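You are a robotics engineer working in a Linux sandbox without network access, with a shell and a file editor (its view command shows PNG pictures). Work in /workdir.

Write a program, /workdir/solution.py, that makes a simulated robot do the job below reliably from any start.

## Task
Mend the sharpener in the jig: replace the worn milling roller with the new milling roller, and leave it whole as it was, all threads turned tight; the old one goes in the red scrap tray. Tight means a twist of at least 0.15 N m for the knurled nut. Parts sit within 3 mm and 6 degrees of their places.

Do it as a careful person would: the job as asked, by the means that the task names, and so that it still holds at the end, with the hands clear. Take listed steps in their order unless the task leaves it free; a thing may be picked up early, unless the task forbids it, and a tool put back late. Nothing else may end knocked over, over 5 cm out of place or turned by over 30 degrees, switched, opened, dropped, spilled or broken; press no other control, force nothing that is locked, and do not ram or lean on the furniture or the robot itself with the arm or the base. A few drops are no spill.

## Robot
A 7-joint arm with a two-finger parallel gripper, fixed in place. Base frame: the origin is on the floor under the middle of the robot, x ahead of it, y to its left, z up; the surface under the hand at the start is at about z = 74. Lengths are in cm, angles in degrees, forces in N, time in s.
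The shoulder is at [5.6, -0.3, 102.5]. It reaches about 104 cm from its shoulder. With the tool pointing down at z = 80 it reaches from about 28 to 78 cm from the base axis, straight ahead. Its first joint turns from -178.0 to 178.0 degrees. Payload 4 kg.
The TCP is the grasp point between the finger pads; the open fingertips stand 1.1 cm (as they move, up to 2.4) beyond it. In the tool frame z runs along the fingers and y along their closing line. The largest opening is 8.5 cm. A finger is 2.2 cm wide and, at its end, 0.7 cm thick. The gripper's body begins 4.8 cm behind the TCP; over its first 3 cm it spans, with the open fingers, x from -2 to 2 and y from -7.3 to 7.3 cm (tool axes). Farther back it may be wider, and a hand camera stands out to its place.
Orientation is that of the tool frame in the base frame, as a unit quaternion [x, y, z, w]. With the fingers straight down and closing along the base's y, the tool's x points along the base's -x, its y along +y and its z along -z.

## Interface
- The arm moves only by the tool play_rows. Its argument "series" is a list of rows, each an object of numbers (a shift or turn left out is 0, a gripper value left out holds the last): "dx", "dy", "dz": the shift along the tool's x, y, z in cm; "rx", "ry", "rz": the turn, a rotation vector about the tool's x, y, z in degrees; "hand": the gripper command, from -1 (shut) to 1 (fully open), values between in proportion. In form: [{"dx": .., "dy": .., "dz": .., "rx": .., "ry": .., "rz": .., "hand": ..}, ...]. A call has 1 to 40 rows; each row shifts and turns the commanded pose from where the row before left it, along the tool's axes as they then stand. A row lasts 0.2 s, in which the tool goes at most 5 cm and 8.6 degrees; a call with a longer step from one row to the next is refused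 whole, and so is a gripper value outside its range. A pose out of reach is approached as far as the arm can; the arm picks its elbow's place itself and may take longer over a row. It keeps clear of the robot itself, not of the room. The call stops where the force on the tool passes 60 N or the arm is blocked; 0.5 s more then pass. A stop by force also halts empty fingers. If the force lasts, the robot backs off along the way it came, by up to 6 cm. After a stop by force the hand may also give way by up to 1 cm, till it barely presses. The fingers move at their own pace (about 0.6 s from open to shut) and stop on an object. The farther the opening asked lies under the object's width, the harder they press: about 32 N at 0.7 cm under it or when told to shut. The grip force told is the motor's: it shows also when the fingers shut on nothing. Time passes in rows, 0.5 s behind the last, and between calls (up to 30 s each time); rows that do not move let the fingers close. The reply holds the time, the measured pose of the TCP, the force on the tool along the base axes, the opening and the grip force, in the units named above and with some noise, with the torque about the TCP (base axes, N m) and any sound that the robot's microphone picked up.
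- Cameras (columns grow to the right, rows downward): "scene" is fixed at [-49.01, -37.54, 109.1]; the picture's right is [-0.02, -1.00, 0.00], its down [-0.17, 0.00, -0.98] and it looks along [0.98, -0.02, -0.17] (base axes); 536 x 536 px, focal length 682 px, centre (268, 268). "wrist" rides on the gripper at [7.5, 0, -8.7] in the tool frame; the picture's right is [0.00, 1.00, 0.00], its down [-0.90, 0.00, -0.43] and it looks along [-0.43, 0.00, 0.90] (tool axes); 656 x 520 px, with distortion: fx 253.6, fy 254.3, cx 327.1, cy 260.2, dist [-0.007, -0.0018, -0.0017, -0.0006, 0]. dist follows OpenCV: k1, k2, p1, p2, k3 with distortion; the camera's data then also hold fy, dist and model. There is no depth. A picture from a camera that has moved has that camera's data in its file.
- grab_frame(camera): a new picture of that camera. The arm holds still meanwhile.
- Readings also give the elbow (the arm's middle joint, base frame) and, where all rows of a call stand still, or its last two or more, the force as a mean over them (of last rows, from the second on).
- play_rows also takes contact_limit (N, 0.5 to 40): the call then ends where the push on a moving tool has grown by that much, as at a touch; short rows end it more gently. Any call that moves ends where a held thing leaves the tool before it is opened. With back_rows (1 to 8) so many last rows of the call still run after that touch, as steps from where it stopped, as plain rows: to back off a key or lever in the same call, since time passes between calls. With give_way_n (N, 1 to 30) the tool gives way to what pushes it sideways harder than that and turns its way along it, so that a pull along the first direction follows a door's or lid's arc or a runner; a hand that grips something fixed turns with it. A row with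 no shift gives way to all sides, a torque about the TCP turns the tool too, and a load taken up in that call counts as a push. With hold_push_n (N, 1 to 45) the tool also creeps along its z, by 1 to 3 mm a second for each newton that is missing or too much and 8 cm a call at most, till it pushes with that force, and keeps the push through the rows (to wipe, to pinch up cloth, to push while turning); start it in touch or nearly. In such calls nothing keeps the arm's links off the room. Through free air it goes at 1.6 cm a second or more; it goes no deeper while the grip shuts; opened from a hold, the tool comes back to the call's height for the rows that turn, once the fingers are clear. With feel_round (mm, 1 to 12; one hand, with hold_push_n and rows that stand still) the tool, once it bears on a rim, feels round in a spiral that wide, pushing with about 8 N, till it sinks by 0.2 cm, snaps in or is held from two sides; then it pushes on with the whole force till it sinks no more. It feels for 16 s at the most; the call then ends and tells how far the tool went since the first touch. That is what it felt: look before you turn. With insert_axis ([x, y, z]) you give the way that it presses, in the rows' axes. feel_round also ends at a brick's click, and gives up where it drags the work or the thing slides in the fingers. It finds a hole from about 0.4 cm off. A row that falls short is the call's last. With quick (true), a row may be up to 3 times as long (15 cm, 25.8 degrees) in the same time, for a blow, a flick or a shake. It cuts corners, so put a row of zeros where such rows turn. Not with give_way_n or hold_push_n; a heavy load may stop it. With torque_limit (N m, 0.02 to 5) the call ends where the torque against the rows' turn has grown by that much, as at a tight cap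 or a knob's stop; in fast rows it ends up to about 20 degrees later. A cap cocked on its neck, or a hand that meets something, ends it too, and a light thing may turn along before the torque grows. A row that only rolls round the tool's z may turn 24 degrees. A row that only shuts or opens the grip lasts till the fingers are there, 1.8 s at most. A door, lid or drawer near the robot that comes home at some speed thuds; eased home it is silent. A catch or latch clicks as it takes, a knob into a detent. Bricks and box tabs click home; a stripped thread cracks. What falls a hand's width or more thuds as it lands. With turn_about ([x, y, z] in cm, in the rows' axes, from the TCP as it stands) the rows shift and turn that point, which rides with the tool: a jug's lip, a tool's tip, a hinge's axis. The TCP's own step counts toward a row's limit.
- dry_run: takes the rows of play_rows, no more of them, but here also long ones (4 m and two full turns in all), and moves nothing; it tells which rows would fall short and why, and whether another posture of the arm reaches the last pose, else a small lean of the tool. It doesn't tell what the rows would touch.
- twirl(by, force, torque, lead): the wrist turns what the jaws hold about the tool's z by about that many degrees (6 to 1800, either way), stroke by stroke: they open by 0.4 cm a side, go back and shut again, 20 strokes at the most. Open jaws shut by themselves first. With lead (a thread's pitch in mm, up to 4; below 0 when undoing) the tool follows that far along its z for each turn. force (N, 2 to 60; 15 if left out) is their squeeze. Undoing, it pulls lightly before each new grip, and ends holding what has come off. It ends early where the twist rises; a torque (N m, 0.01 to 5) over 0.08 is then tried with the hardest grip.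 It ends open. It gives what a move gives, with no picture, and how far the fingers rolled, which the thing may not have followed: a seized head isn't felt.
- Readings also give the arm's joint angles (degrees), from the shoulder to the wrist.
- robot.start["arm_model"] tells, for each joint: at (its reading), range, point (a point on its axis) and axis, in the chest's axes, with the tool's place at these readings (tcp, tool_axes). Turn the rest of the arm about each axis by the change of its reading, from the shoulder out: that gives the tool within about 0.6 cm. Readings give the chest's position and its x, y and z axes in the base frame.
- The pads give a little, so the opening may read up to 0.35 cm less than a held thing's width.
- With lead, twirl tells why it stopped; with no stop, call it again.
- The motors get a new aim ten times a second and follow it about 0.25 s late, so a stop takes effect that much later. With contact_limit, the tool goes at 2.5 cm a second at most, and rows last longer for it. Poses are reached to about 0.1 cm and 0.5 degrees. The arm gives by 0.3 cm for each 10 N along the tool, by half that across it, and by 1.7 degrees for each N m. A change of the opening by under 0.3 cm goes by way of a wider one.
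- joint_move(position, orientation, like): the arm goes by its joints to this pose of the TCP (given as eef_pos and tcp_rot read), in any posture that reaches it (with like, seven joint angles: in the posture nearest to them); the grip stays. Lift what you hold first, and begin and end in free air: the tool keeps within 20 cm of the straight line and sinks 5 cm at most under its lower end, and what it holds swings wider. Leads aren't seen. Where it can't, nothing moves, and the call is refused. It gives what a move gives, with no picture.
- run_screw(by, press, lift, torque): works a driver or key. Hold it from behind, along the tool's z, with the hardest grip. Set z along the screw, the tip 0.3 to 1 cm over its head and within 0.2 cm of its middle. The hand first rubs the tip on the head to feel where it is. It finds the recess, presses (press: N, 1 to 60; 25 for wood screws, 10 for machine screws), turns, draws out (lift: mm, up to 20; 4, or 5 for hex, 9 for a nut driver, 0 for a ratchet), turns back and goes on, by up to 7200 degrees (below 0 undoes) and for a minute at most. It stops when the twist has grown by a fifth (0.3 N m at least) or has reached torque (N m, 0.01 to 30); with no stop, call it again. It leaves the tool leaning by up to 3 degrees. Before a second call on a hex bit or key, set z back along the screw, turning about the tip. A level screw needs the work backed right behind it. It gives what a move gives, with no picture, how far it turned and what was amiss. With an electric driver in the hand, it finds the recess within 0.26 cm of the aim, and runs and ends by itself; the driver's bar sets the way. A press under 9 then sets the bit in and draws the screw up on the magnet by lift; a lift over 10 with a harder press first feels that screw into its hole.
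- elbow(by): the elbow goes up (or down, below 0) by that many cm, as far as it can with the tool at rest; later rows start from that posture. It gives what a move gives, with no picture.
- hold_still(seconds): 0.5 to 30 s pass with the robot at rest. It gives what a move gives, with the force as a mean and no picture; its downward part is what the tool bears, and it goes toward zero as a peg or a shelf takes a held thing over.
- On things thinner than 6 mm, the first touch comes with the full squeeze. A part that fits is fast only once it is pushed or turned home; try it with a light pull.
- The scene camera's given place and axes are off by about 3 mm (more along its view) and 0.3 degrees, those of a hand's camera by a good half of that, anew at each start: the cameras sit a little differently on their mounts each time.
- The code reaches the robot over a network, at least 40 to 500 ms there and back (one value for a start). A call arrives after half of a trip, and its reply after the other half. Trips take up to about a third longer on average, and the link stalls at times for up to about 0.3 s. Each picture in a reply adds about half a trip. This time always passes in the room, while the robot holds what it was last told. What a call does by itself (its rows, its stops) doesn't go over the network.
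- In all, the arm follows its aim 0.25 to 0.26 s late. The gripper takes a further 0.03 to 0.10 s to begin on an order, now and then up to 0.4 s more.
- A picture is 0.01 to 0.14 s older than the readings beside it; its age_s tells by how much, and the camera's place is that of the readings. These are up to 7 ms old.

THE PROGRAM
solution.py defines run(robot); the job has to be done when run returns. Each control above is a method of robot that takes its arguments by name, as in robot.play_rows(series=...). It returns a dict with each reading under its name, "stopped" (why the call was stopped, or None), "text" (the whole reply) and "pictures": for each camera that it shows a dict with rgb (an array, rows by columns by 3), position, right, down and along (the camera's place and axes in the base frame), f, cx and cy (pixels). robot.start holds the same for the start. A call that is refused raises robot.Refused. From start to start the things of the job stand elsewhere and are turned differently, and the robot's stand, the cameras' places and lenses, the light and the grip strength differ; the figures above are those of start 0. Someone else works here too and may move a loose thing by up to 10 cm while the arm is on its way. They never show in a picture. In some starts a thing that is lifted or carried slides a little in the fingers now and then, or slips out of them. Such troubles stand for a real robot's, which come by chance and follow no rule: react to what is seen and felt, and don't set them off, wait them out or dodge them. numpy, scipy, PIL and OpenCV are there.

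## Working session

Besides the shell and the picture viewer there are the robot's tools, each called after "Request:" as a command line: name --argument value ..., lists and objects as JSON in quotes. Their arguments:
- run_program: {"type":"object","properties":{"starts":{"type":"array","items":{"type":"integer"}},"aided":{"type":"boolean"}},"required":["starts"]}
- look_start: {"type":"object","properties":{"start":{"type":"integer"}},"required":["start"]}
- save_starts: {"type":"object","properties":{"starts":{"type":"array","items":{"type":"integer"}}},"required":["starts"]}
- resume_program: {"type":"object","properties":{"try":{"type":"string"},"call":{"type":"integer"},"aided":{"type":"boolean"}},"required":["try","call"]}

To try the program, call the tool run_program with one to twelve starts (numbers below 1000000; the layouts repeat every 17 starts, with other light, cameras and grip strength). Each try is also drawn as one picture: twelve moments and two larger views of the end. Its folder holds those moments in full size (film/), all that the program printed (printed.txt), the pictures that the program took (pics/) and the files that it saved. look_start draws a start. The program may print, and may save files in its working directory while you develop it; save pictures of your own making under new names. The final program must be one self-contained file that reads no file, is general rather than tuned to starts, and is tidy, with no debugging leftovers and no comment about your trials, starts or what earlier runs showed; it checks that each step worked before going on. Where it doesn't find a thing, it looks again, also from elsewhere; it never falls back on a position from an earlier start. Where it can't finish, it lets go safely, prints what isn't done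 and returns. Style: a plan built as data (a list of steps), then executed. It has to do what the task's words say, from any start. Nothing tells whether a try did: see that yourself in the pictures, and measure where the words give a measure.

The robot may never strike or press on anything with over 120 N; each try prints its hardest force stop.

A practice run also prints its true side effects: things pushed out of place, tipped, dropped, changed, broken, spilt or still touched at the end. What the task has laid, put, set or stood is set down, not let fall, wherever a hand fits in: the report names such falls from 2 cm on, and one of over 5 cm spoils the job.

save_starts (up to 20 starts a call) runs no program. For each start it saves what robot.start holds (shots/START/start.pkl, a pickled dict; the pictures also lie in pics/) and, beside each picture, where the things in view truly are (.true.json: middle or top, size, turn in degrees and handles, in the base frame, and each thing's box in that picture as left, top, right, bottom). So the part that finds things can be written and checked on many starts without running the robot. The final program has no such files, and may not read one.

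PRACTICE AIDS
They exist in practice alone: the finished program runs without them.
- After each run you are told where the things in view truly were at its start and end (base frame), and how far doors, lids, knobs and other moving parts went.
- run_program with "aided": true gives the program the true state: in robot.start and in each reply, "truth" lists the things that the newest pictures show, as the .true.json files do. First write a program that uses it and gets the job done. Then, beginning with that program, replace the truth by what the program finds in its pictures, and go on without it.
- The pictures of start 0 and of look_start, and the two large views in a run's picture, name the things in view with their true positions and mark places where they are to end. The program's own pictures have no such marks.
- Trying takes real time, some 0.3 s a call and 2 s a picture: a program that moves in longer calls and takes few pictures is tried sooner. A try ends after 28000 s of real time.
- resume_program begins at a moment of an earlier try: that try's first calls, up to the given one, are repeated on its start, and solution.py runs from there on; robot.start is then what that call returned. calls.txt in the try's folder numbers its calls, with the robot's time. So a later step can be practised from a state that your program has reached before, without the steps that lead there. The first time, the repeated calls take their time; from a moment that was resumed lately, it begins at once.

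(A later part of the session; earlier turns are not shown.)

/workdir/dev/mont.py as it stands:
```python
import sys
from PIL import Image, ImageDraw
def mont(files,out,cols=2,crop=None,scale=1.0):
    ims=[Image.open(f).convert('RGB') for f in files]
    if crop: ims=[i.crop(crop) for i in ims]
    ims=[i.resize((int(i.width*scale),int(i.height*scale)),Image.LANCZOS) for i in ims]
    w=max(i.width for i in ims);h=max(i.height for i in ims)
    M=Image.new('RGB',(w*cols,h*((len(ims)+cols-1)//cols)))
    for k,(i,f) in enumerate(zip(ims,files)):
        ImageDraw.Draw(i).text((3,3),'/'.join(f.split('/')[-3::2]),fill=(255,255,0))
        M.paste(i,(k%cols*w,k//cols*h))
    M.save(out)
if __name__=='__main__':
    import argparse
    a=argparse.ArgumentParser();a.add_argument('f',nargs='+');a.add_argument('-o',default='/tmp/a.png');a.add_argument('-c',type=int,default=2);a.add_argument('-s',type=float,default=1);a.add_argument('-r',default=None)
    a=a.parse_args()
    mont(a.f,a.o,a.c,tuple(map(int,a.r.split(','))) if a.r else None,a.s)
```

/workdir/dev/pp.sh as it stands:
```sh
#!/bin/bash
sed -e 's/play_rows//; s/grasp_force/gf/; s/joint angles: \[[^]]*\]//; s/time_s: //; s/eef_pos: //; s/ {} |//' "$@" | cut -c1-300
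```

```bash
cd /workdir/runs; for d in $(ls -d * | tail -12); do echo == $d; /workdir/dev/pp.sh $d/printed.txt | grep -E 'T new|real|left the|contact_limit.: 4|heard' | cut -c1-130; done
```

```text
== 006_start0
      T new milling roller [18.8, -51.5, 78.3] -139.0 1 [75.4, 81.2]
      T new milling roller [18.6, -51.4, 81.0] -137.0 5 [78.1, 84.0]
26  {'contact_limit': 4} | 36.8 [18.8, -51.52, 84.04] force: [-0.2, -0.2, 0.3] torque: [-0.02, -0.01, -0.01] width: 1.39 gf: 26.5 
      T new milling roller [18.7, -51.5, 81.0] -138.0 6 [78.1, 84.0]
33  {'contact_limit': 4} | 51.5 [18.8, -51.54, 84.02] force: [-0.2, -0.2, 0.0] torque: [0.02, 0.01, 0.03] width: 1.39 gf: 26.7  st
      T new milling roller [18.5, -51.3, 80.9] -137.0 6 [78.0, 83.9]
40  {'contact_limit': 4} | 63.8 [18.78, -51.43, 84.04] force: [-0.8, 0.2, 0.1] torque: [-0.04, 0.01, 0.01] width: 1.39 gf: 26.6  s
      T new milling roller [18.5, -51.3, 81.1] -137.0 8 [78.2, 84.1]
47  {'contact_limit': 4} | 76.2 [18.73, -51.52, 84.05] force: [-0.1, 0.4, -0.2] torque: [-0.01, 0.0, -0.02] width: 1.39 gf: 26.2  
real 106.36440825462341
== 006_start1
      T new milling roller [23.9, -54.3, 78.3] -102.0 1 [75.4, 81.2]
      T new milling roller [23.4, -54.3, 81.2] -103.0 9 [78.2, 84.2]
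26  {'contact_limit': 4} | 39.3 [23.84, -54.32, 84.1] force: [0.0, -0.1, 1.7] torque: [0.0, -0.01, -0.01] width: 1.35 gf: 35.2  st
      T new milling roller [23.6, -54.1, 81.2] -104.0 9 [78.2, 84.2]
33  {'contact_limit': 4} | 55.4 [23.72, -54.3, 82.32] force: [-1.0, -0.2, 0.0] torque: [0.01, 0.01, 0.0] width: 1.35 gf: 35.8  sto
      T new milling roller [23.7, -54.0, 81.2] -104.0 9 [78.2, 84.2]
40  {'contact_limit': 4} | 72.2 [23.83, -54.34, 82.32] force: [-0.9, -0.9, 0.0] torque: [0.0, -0.01, 0.04] width: 1.35 gf: 35.6  s
      T new milling roller [23.5, -54.1, 80.7] -104.0 10 [77.7, 83.7]
47  {'contact_limit': 4} | 90.9 [23.87, -54.25, 82.3] force: [-0.2, -0.1, 0.7] torque: [-0.03, 0.01, -0.01] width: 1.35 gf: 35.8  
real 111.96460270881653
== 006_start10
      T new milling roller [29.0, -43.1, 78.3] -112.0 0 [75.4, 81.2]
      T new milling roller [28.9, -43.1, 81.3] -112.0 0 [78.4, 84.2]
26  {'contact_limit': 4} | 41.8 [29.01, -43.1, 82.24] force: [0.2, 0.3, 0.1] torque: [-0.01, 0.02, -0.03] width: 1.38 gf: 21.3  st
      T new milling roller [28.8, -42.8, 80.8] -110.0 1 [77.9, 83.7]
33  {'contact_limit': 4} | 57.1 [29.04, -43.09, 82.37] force: [0.8, -0.1, 0.7] torque: [0.0, 0.0, -0.04] width: 1.34 gf: 20.8  sto
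      T new milling roller [28.9, -43.0, 80.8] -110.0 1 [77.9, 83.7]
40  {'contact_limit': 4} | 72.8 [28.94, -43.01, 82.37] force: [-0.2, -0.1, 0.7] torque: [-0.02, -0.02, -0.02] width: 1.34 gf: 21.1
      T new milling roller [28.8, -43.2, 80.9] -110.0 0 [78.0, 83.8]
47  {'contact_limit': 4} | 88.6 [29.04, -43.24, 82.36] force: [0.8, -1.1, -0.4] torque: [0.03, -0.02, 0.0] width: 1.34 gf: 20.6  s
real 112.23709011077881
== 006_start11
      T new milling roller [25.3, -47.2, 78.3] -106.0 1 [75.4, 81.2]
      T new milling roller [25.4, -47.2, 81.1] -106.0 1 [78.2, 84.0]
26  {'contact_limit': 4} | 38.7 [25.17, -47.15, 82.21] force: [0.9, -0.3, 0.8] torque: [-0.02, -0.01, 0.0] width: 1.35 gf: 30.8  s
      T new milling roller [25.2, -47.4, 80.8] -106.0 1 [77.9, 83.7]
33  {'contact_limit': 4} | 54.1 [25.2, -47.24, 82.22] force: [0.0, -0.2, 0.1] torque: [-0.02, 0.03, -0.03] width: 1.35 gf: 31.2  s
      T new milling roller [25.3, -47.3, 81.1] -106.0 1 [78.2, 84.0]
40  {'contact_limit': 4} | 72.1 [25.17, -47.27, 82.22] force: [-0.2, 0.2, 0.0] torque: [0.0, 0.01, 0.01] width: 1.35 gf: 31.0  sto
      T new milling roller [25.3, -47.6, 81.2] -107.0 1 [78.3, 84.1]
47  {'contact_limit': 4} | 87.8 [25.19, -47.26, 82.21] force: [0.2, 0.1, 1.0] torque: [0.0, -0.01, 0.0] width: 1.35 gf: 30.7  stop
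real 118.5576057434082
== 006_start2
      T new milling roller [24.7, -48.4, 78.3] -110.0 1 [75.4, 81.2]
      T new milling roller [24.7, -48.3, 80.9] -108.0 0 [78.0, 83.8]
26  {'contact_limit': 4} | 40.6 [24.71, -48.41, 82.57] force: [0.0, 0.4, 0.6] torque: [-0.01, -0.03, 0.0] width: 1.38 gf: 26.3  st
      T new milling roller [24.7, -48.4, 80.6] -108.0 1 [77.7, 83.5]
33  {'contact_limit': 4} | 55.1 [24.69, -48.45, 82.75] force: [-0.8, -0.5, 0.2] torque: [-0.02, 0.0, 0.02] width: 1.35 gf: 25.0  s
      T new milling roller [24.7, -48.4, 80.6] -108.0 1 [77.6, 83.5]
40  {'contact_limit': 4} | 71.2 [24.74, -48.42, 82.76] force: [-0.4, -0.9, -0.2] torque: [0.02, 0.0, 0.02] width: 1.35 gf: 25.2  s
      T new milling roller [24.7, -48.2, 80.5] -108.0 0 [77.6, 83.4]
47  {'contact_limit': 4} | 87.8 [24.7, -48.39, 82.75] force: [-0.2, 0.6, 1.5] torque: [0.0, -0.01, 0.0] width: 1.35 gf: 24.5  stop
real 120.18227362632751
== 006_start3
      T new milling roller [11.3, -47.1, 78.3] -135.0 1 [75.4, 81.2]
      T new milling roller [11.3, -47.1, 81.2] -134.0 1 [78.3, 84.1]
26  {'contact_limit': 4} | 43.8 [11.33, -47.14, 82.17] force: [-0.8, 1.1, 2.7] torque: [0.04, 0.07, -0.01] width: 1.36 gf: 28.8  y
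      T new milling roller [11.3, -47.2, 81.1] -134.0 1 [78.2, 84.0]
33  {'contact_limit': 4} | 61.0 [11.34, -47.12, 82.16] force: [-0.1, 0.7, 0.7] torque: [0.01, 0.0, -0.02] width: 1.36 gf: 28.4  st
      T new milling roller [11.1, -47.0, 81.0] -134.0 1 [78.1, 83.9]
40  {'contact_limit': 4} | 78.2 [11.2, -47.07, 82.16] force: [0.2, 0.1, 0.3] torque: [0.02, 0.04, -0.01] width: 1.36 gf: 28.7  sto
      T new milling roller [11.4, -47.1, 81.1] -134.0 1 [78.2, 84.0]
47  {'contact_limit': 4} | 95.6 [11.34, -47.1, 82.17] force: [-0.1, 0.2, 0.4] torque: [0.0, -0.02, -0.01] width: 1.36 gf: 29.3  st
real 122.10616827011108
== 006_start4
      T new milling roller [22.7, -56.8, 78.3] -100.0 1 [75.4, 81.2]
      T new milling roller [22.6, -56.7, 81.2] -100.0 1 [78.3, 84.1]
26  {'contact_limit': 4} | 43.0 [22.71, -56.81, 82.17] force: [0.6, 0.2, 0.3] torque: [-0.01, -0.01, 0.01] width: 1.43 gf: 33.8  y
      T new milling roller [22.8, -56.7, 81.2] -106.0 0 [78.3, 84.2]
33  {'contact_limit': 4} | 60.5 [22.81, -56.83, 82.18] force: [-0.4, -0.5, 1.7] torque: [0.03, 0.0, -0.01] width: 1.36 gf: 34.2  y
      T new milling roller [22.6, -56.7, 81.2] -106.0 0 [78.3, 84.1]
40  {'contact_limit': 4} | 77.8 [22.72, -56.78, 82.17] force: [0.1, 0.2, 2.0] torque: [0.01, 0.02, 0.03] width: 1.36 gf: 34.3  yaw
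      T new milling roller [22.7, -56.7, 81.2] -106.0 0 [78.3, 84.1]
47  {'contact_limit': 4} | 94.2 [22.73, -56.83, 82.18] force: [0.0, 0.4, 2.6] torque: [0.0, 0.03, 0.02] width: 1.36 gf: 34.5  yaw 
real 116.4842758178711
== 006_start5
      T new milling roller [27.7, -49.2, 78.3] -126.0 1 [75.4, 81.2]
      T new milling roller [27.6, -48.9, 81.0] -126.0 1 [78.1, 83.9]
26  {'contact_limit': 4} | 46.9 [27.69, -49.2, 82.21] force: [-0.7, 1.4, 3.6] torque: [0.1, 0.03, -0.04] width: 1.41 gf: 21.8  yaw
      T new milling roller [27.8, -49.3, 81.1] -129.0 0 [78.1, 84.0]
33  {'contact_limit': 4} | 65.0 [27.7, -49.22, 82.18] force: [-1.0, -0.3, 0.3] torque: [-0.01, 0.0, 0.0] width: 1.36 gf: 22.1  sto
      T new milling roller [27.6, -49.4, 81.1] -129.0 0 [78.2, 84.0]
40  {'contact_limit': 4} | 85.0 [27.71, -49.19, 82.2] force: [0.8, -0.1, 1.0] torque: [0.08, 0.04, 0.05] width: 1.36 gf: 22.3  yaw
      T new milling roller [27.7, -49.2, 81.4] -129.0 0 [78.5, 84.3]
47  {'contact_limit': 4} | 102.8 [27.72, -49.29, 82.2] force: [-0.4, -0.4, 0.5] torque: [-0.01, 0.03, 0.01] width: 1.36 gf: 22.2  
real 120.241366147995
== 006_start6
      T new milling roller [32.3, -56.9, 78.3] -170.0 1 [75.4, 81.2]
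      T new milling roller [32.1, -56.9, 80.9] -170.0 1 [77.9, 83.8]
26  {'contact_limit': 4} | 42.9 [32.23, -56.88, 82.18] force: [0.0, -0.3, 0.4] torque: [0.01, 0.03, -0.03] width: 1.39 gf: 33.9  s
      T new milling roller [32.3, -57.1, 81.2] -170.0 1 [78.3, 84.1]
33  {'contact_limit': 4} | 60.1 [32.22, -56.96, 82.16] force: [-0.3, 0.4, 3.8] torque: [0.08, -0.01, 0.04] width: 1.39 gf: 33.8  y
      T new milling roller [32.3, -57.2, 80.9] -170.0 1 [78.0, 83.8]
40  {'contact_limit': 4} | 76.1 [32.23, -56.95, 82.18] force: [-0.6, 0.5, 3.3] torque: [0.05, -0.01, 0.02] width: 1.39 gf: 33.7  y
      T new milling roller [32.0, -56.9, 81.0] -170.0 1 [78.1, 83.9]
47  {'contact_limit': 4} | 91.8 [32.17, -56.89, 82.18] force: [-0.2, -0.2, 3.6] torque: [-0.05, -0.07, -0.03] width: 1.39 gf: 33.9
real 116.72018933296204
== 006_start7
      T new milling roller [31.2, -59.5, 78.3] -104.0 0 [75.4, 81.2]
21  36.4 [31.18, -59.41, 95.99] force: [1.1, -0.1, 0.4] torque: [0.0, 0.01, -0.02] width: 0.44 gf: 0.0  stopped in row 3: the held
      T new milling roller [30.9, -58.9, 79.3] -107.0 17 [76.2, 82.3]
      T new milling roller [30.9, -58.9, 79.3] -106.0 17 [76.2, 82.3]
real 51.33912682533264
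== 006_start8
      T new milling roller [17.6, -52.5, 78.3] -133.0 1 [75.4, 81.2]
      T new milling roller [17.7, -52.3, 81.2] -133.0 1 [78.3, 84.2]
26  {'contact_limit': 4} | 43.3 [17.56, -52.44, 82.19] force: [-0.4, -0.6, 1.9] torque: [0.02, -0.02, 0.03] width: 1.38 gf: 27.5  
      T new milling roller [17.5, -52.7, 81.4] -133.0 1 [78.5, 84.3]
33  {'contact_limit': 4} | 59.6 [17.55, -52.42, 82.19] force: [-0.1, -0.1, 1.0] torque: [-0.01, 0.02, 0.03] width: 1.38 gf: 27.5  
      T new milling roller [17.5, -52.9, 81.3] -133.0 1 [78.4, 84.3]
40  {'contact_limit': 4} | 75.8 [17.59, -52.55, 82.19] force: [0.3, 0.1, 0.9] torque: [0.0, -0.01, -0.01] width: 1.38 gf: 26.5  st
      T new milling roller [17.8, -52.7, 81.1] -133.0 1 [78.2, 84.0]
47  {'contact_limit': 4} | 92.1 [17.7, -52.51, 82.21] force: [0.8, 0.3, -0.2] torque: [-0.01, -0.01, 0.0] width: 1.38 gf: 26.7  st
real 114.40153765678406
== 006_start9
      T new milling roller [22.4, -52.9, 78.3] -112.0 1 [75.4, 81.2]
      T new milling roller [22.5, -53.0, 81.2] -112.0 1 [78.3, 84.1]
26  {'contact_limit': 4} | 41.1 [22.46, -52.97, 82.23] force: [-0.1, -1.3, 0.3] torque: [0.0, 0.03, 0.02] width: 1.4 gf: 31.1  sto
      T new milling roller [22.4, -52.7, 81.2] -112.0 1 [78.3, 84.1]
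33  {'contact_limit': 4} | 56.6 [22.22, -53.05, 82.23] force: [-0.5, 0.0, 3.2] torque: [0.01, -0.04, 0.02] width: 1.4 gf: 30.6  ya
      T new milling roller [22.2, -53.1, 81.1] -112.0 1 [78.2, 84.0]
40  {'contact_limit': 4} | 72.4 [22.34, -53.07, 82.23] force: [0.7, 0.4, 0.1] torque: [0.01, -0.03, 0.01] width: 1.35 gf: 30.8  st
      T new milling roller [22.2, -52.7, 81.0] -112.0 1 [78.1, 83.9]
47  {'contact_limit': 4} | 88.1 [22.33, -52.99, 82.24] force: [-0.6, -0.4, 0.6] torque: [0.0, 0.01, -0.03] width: 1.35 gf: 30.8  s
real 113.84957218170166
```

```bash
cd /workdir/runs; ls 006_start0; python3 /workdir/dev/mont.py $(for s in 0 1 2 3 4 5 6 7 8 9 10 11; do ls 006_start$s/v002_survey.png; done) -c 3 -r 0,0,656,400; python3 /workdir/dev/mont.py $(for s in 0 1 2 3 4 5 6 7 8 9 10 11; do ls 006_start$s/v010_cal.png;  done) $(for s in 0 1 2 3 4 5 6 8 9 10 11 7; do ls 006_start$s/v0*_held.png | tail -1;  done) -c 6 -r 228,200,428,400 -s 1.6 -o /tmp/b.png
```

```text
calls.txt
film
film.png
pics
printed.txt
shots.pkl
solution.py
v002_survey.png
v004_cal.png
v006_cal.png
v008_cal.png
v010_cal.png
v014_new.png
v016_new.png
v019_held.png
v025_held.png
v032_held.png
v039_held.png
v046_held.png
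```

View /tmp/a.png

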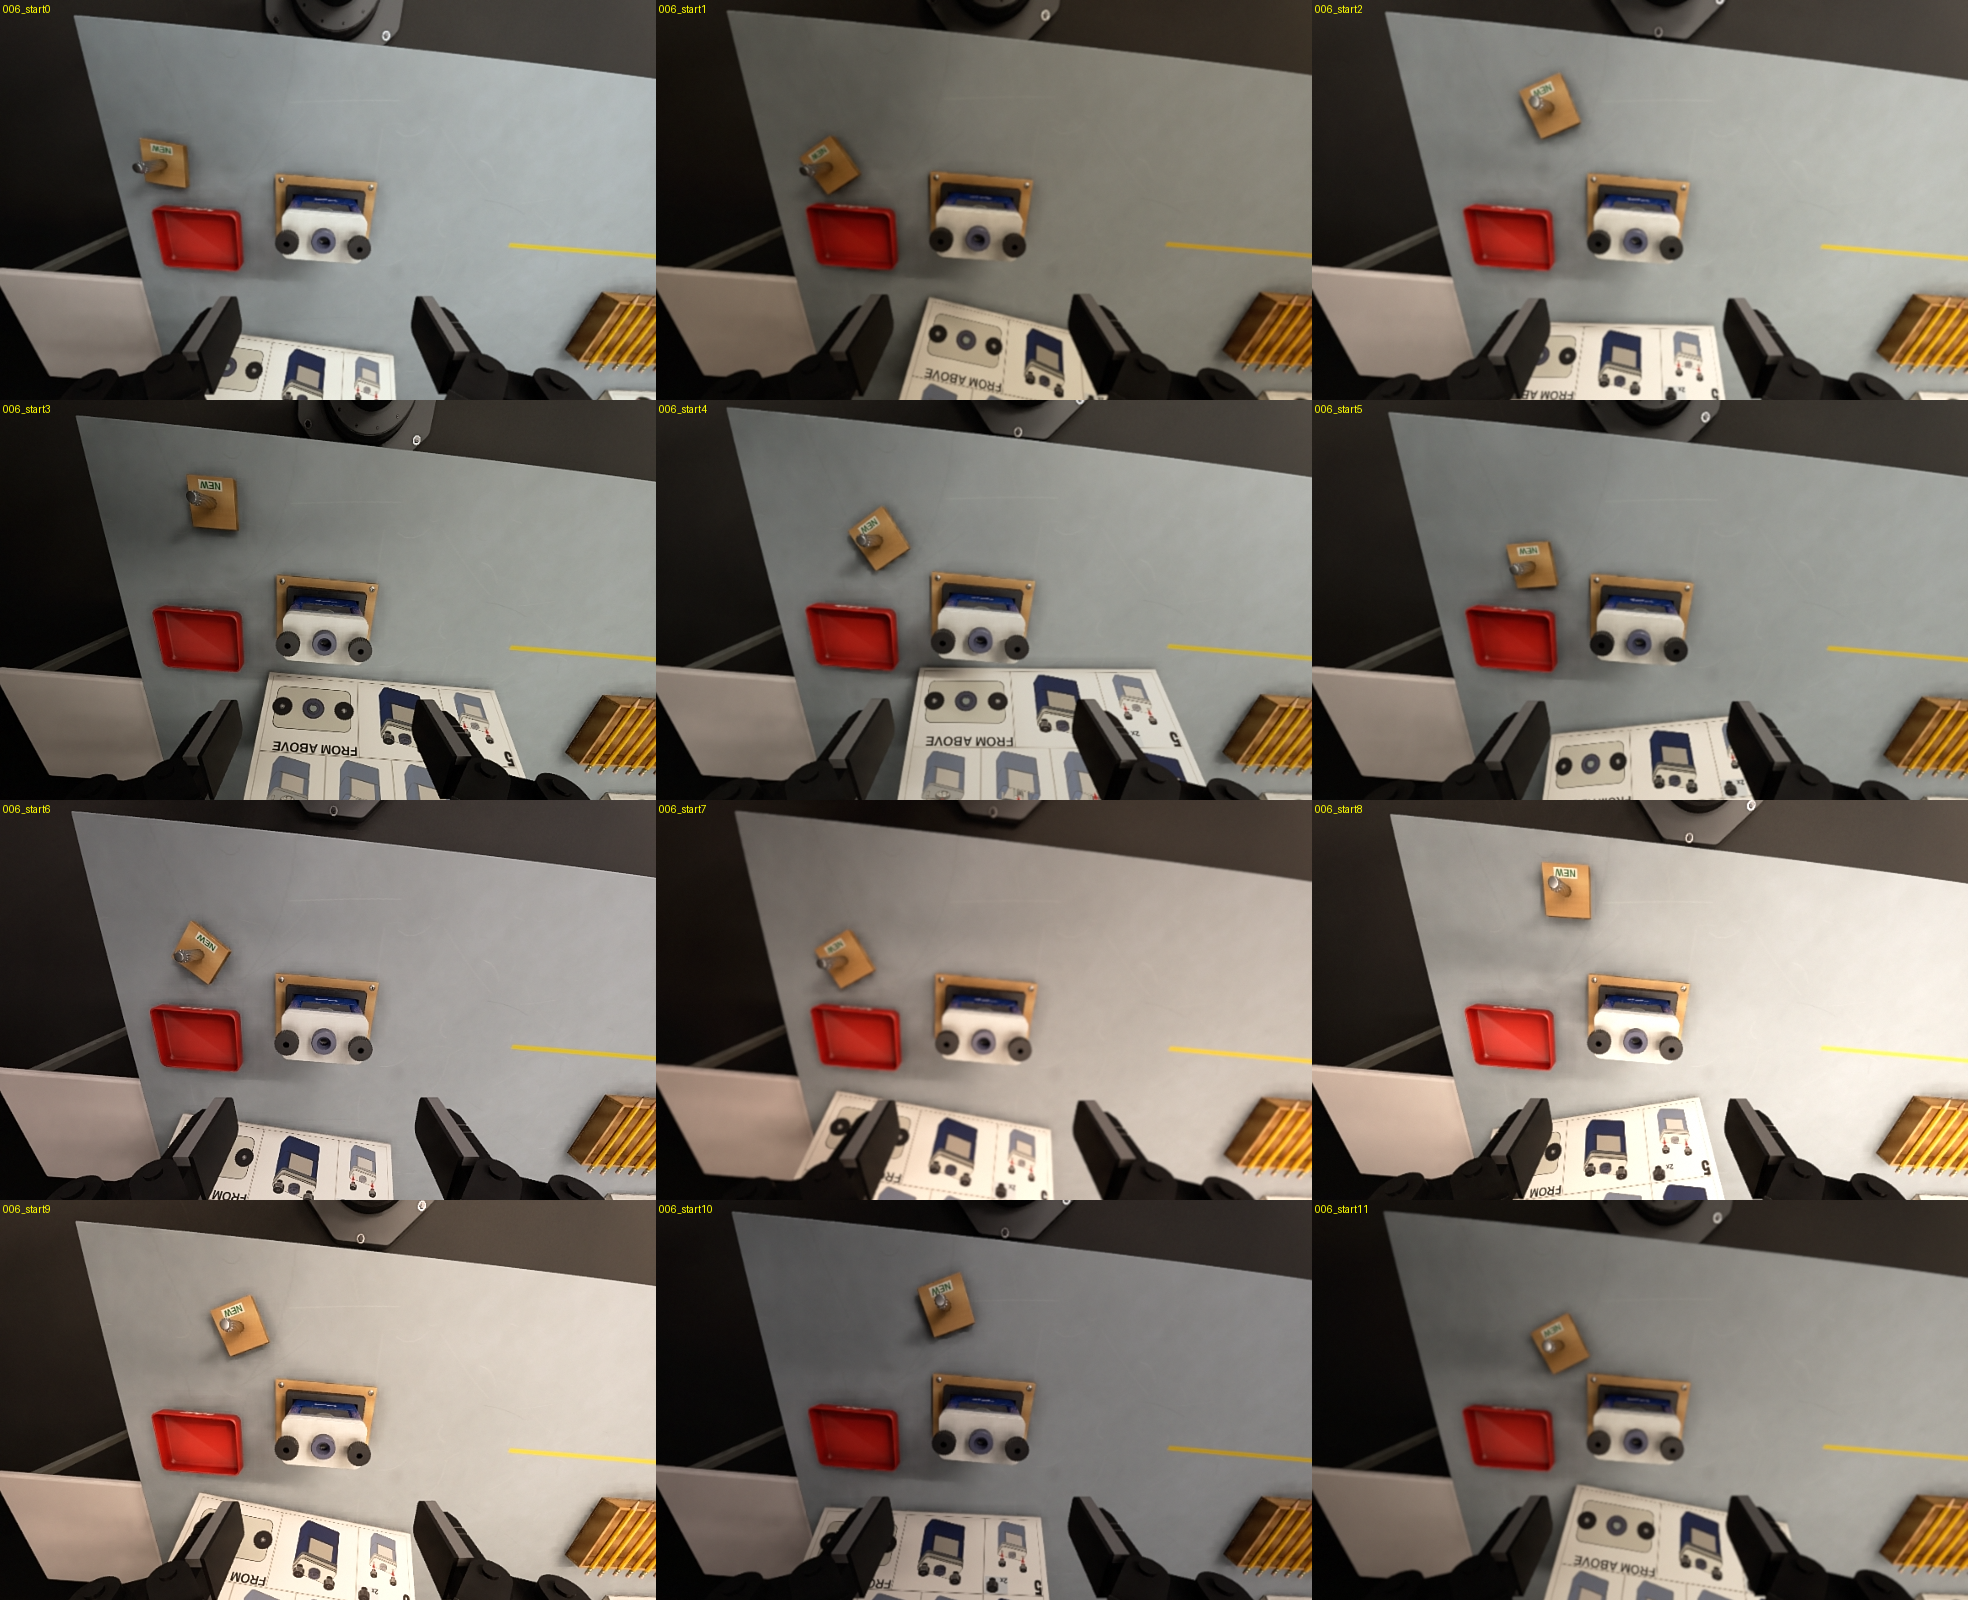

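View /tmp/b.png

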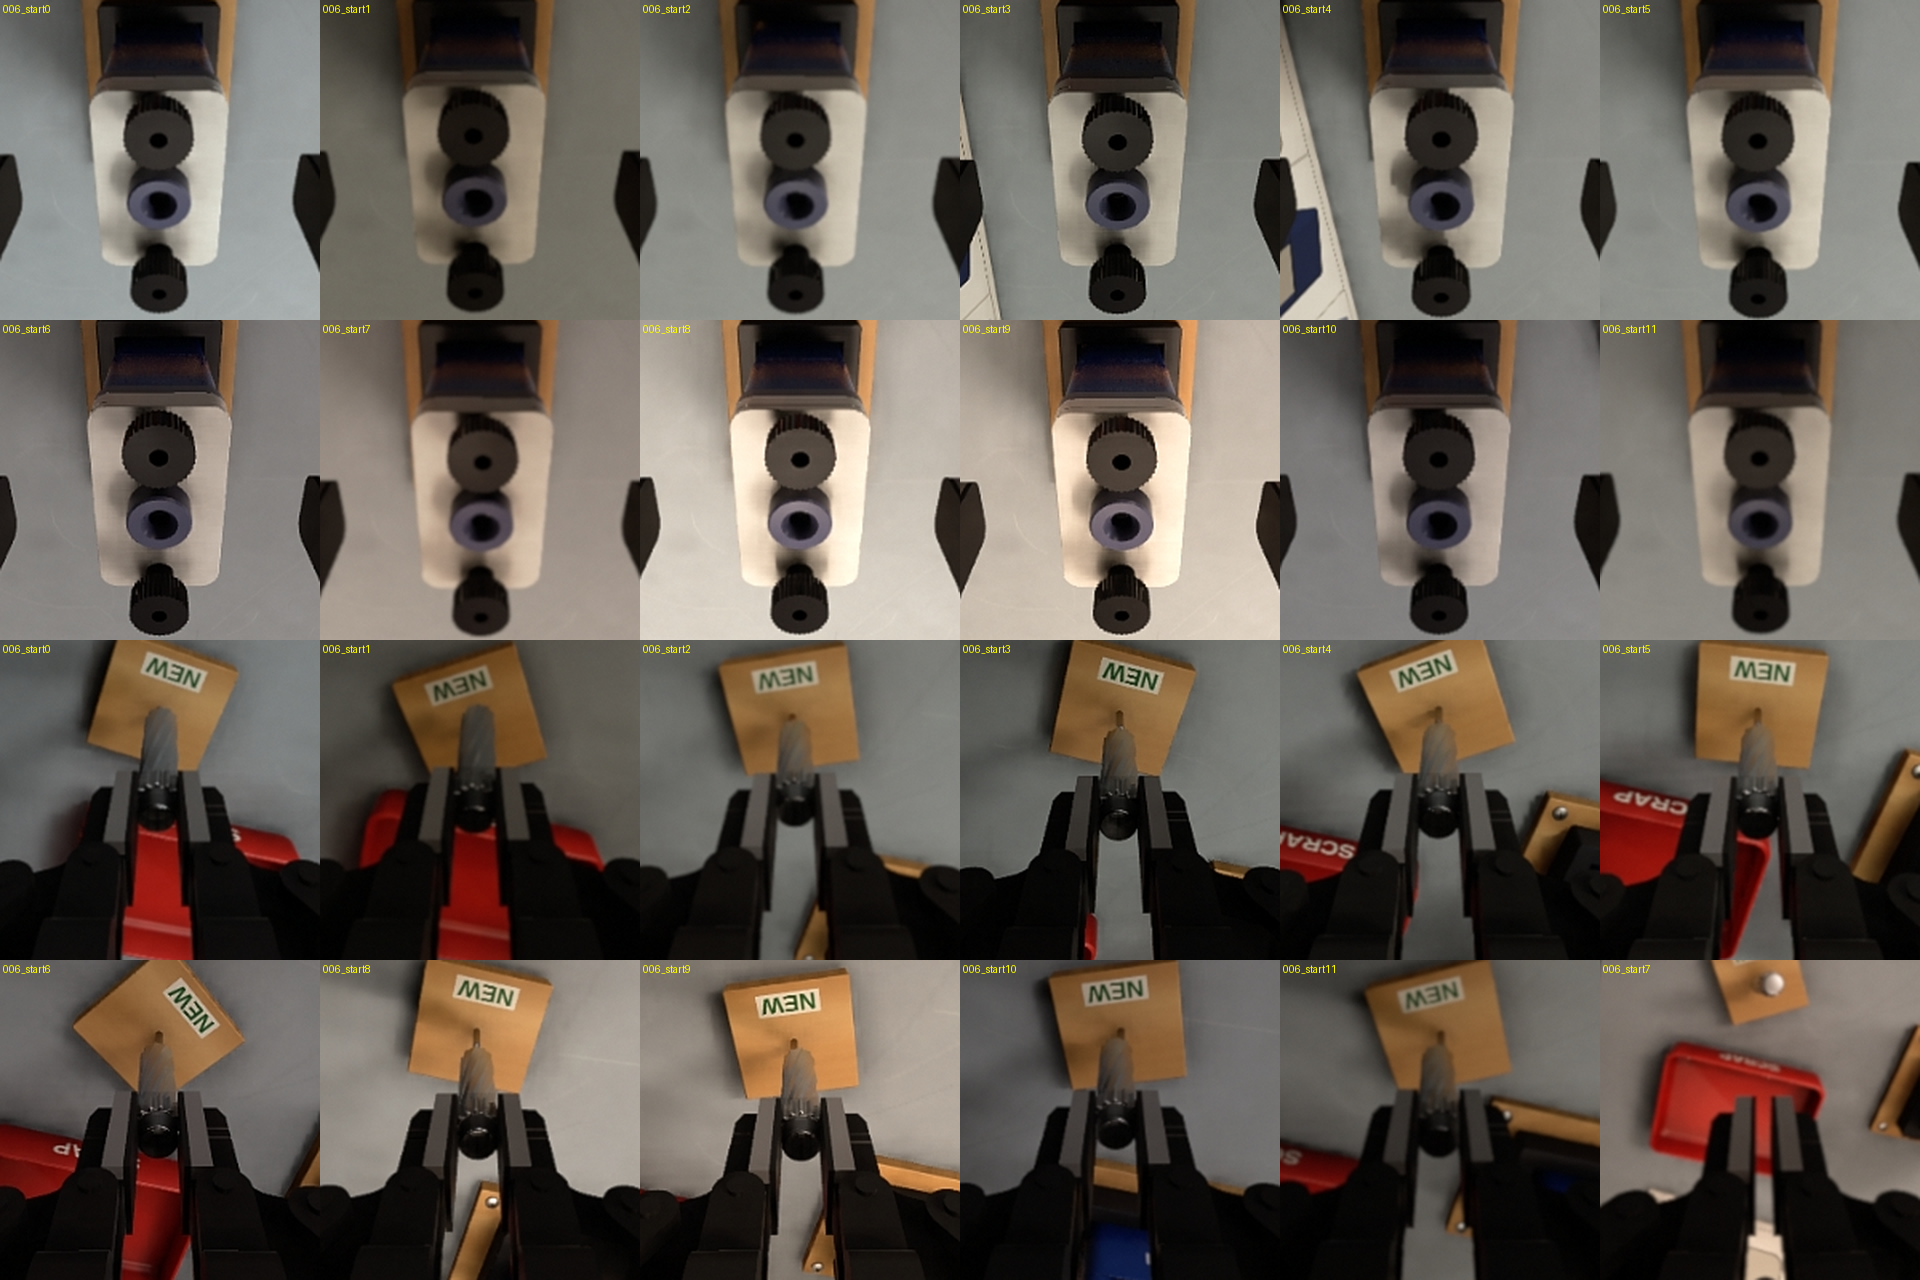

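```bash
cd /workdir/runs/005_start0; python3 /workdir/dev/mont.py v114_before.png v129_before.png v144_open225.png v146_open135.png v151_liftedr.png v126_parked.png -r 248,170,408,370 -s 4 -c 3; python3 /workdir/dev/mont.py v005_empty1.4.png v009_empty2.5.png v013_empty5.8.png v017_empty7.5.png -r 0,240,656,520 -s 1.2 -c 2 -o /tmp/b.png
```

```text
(no output)
```

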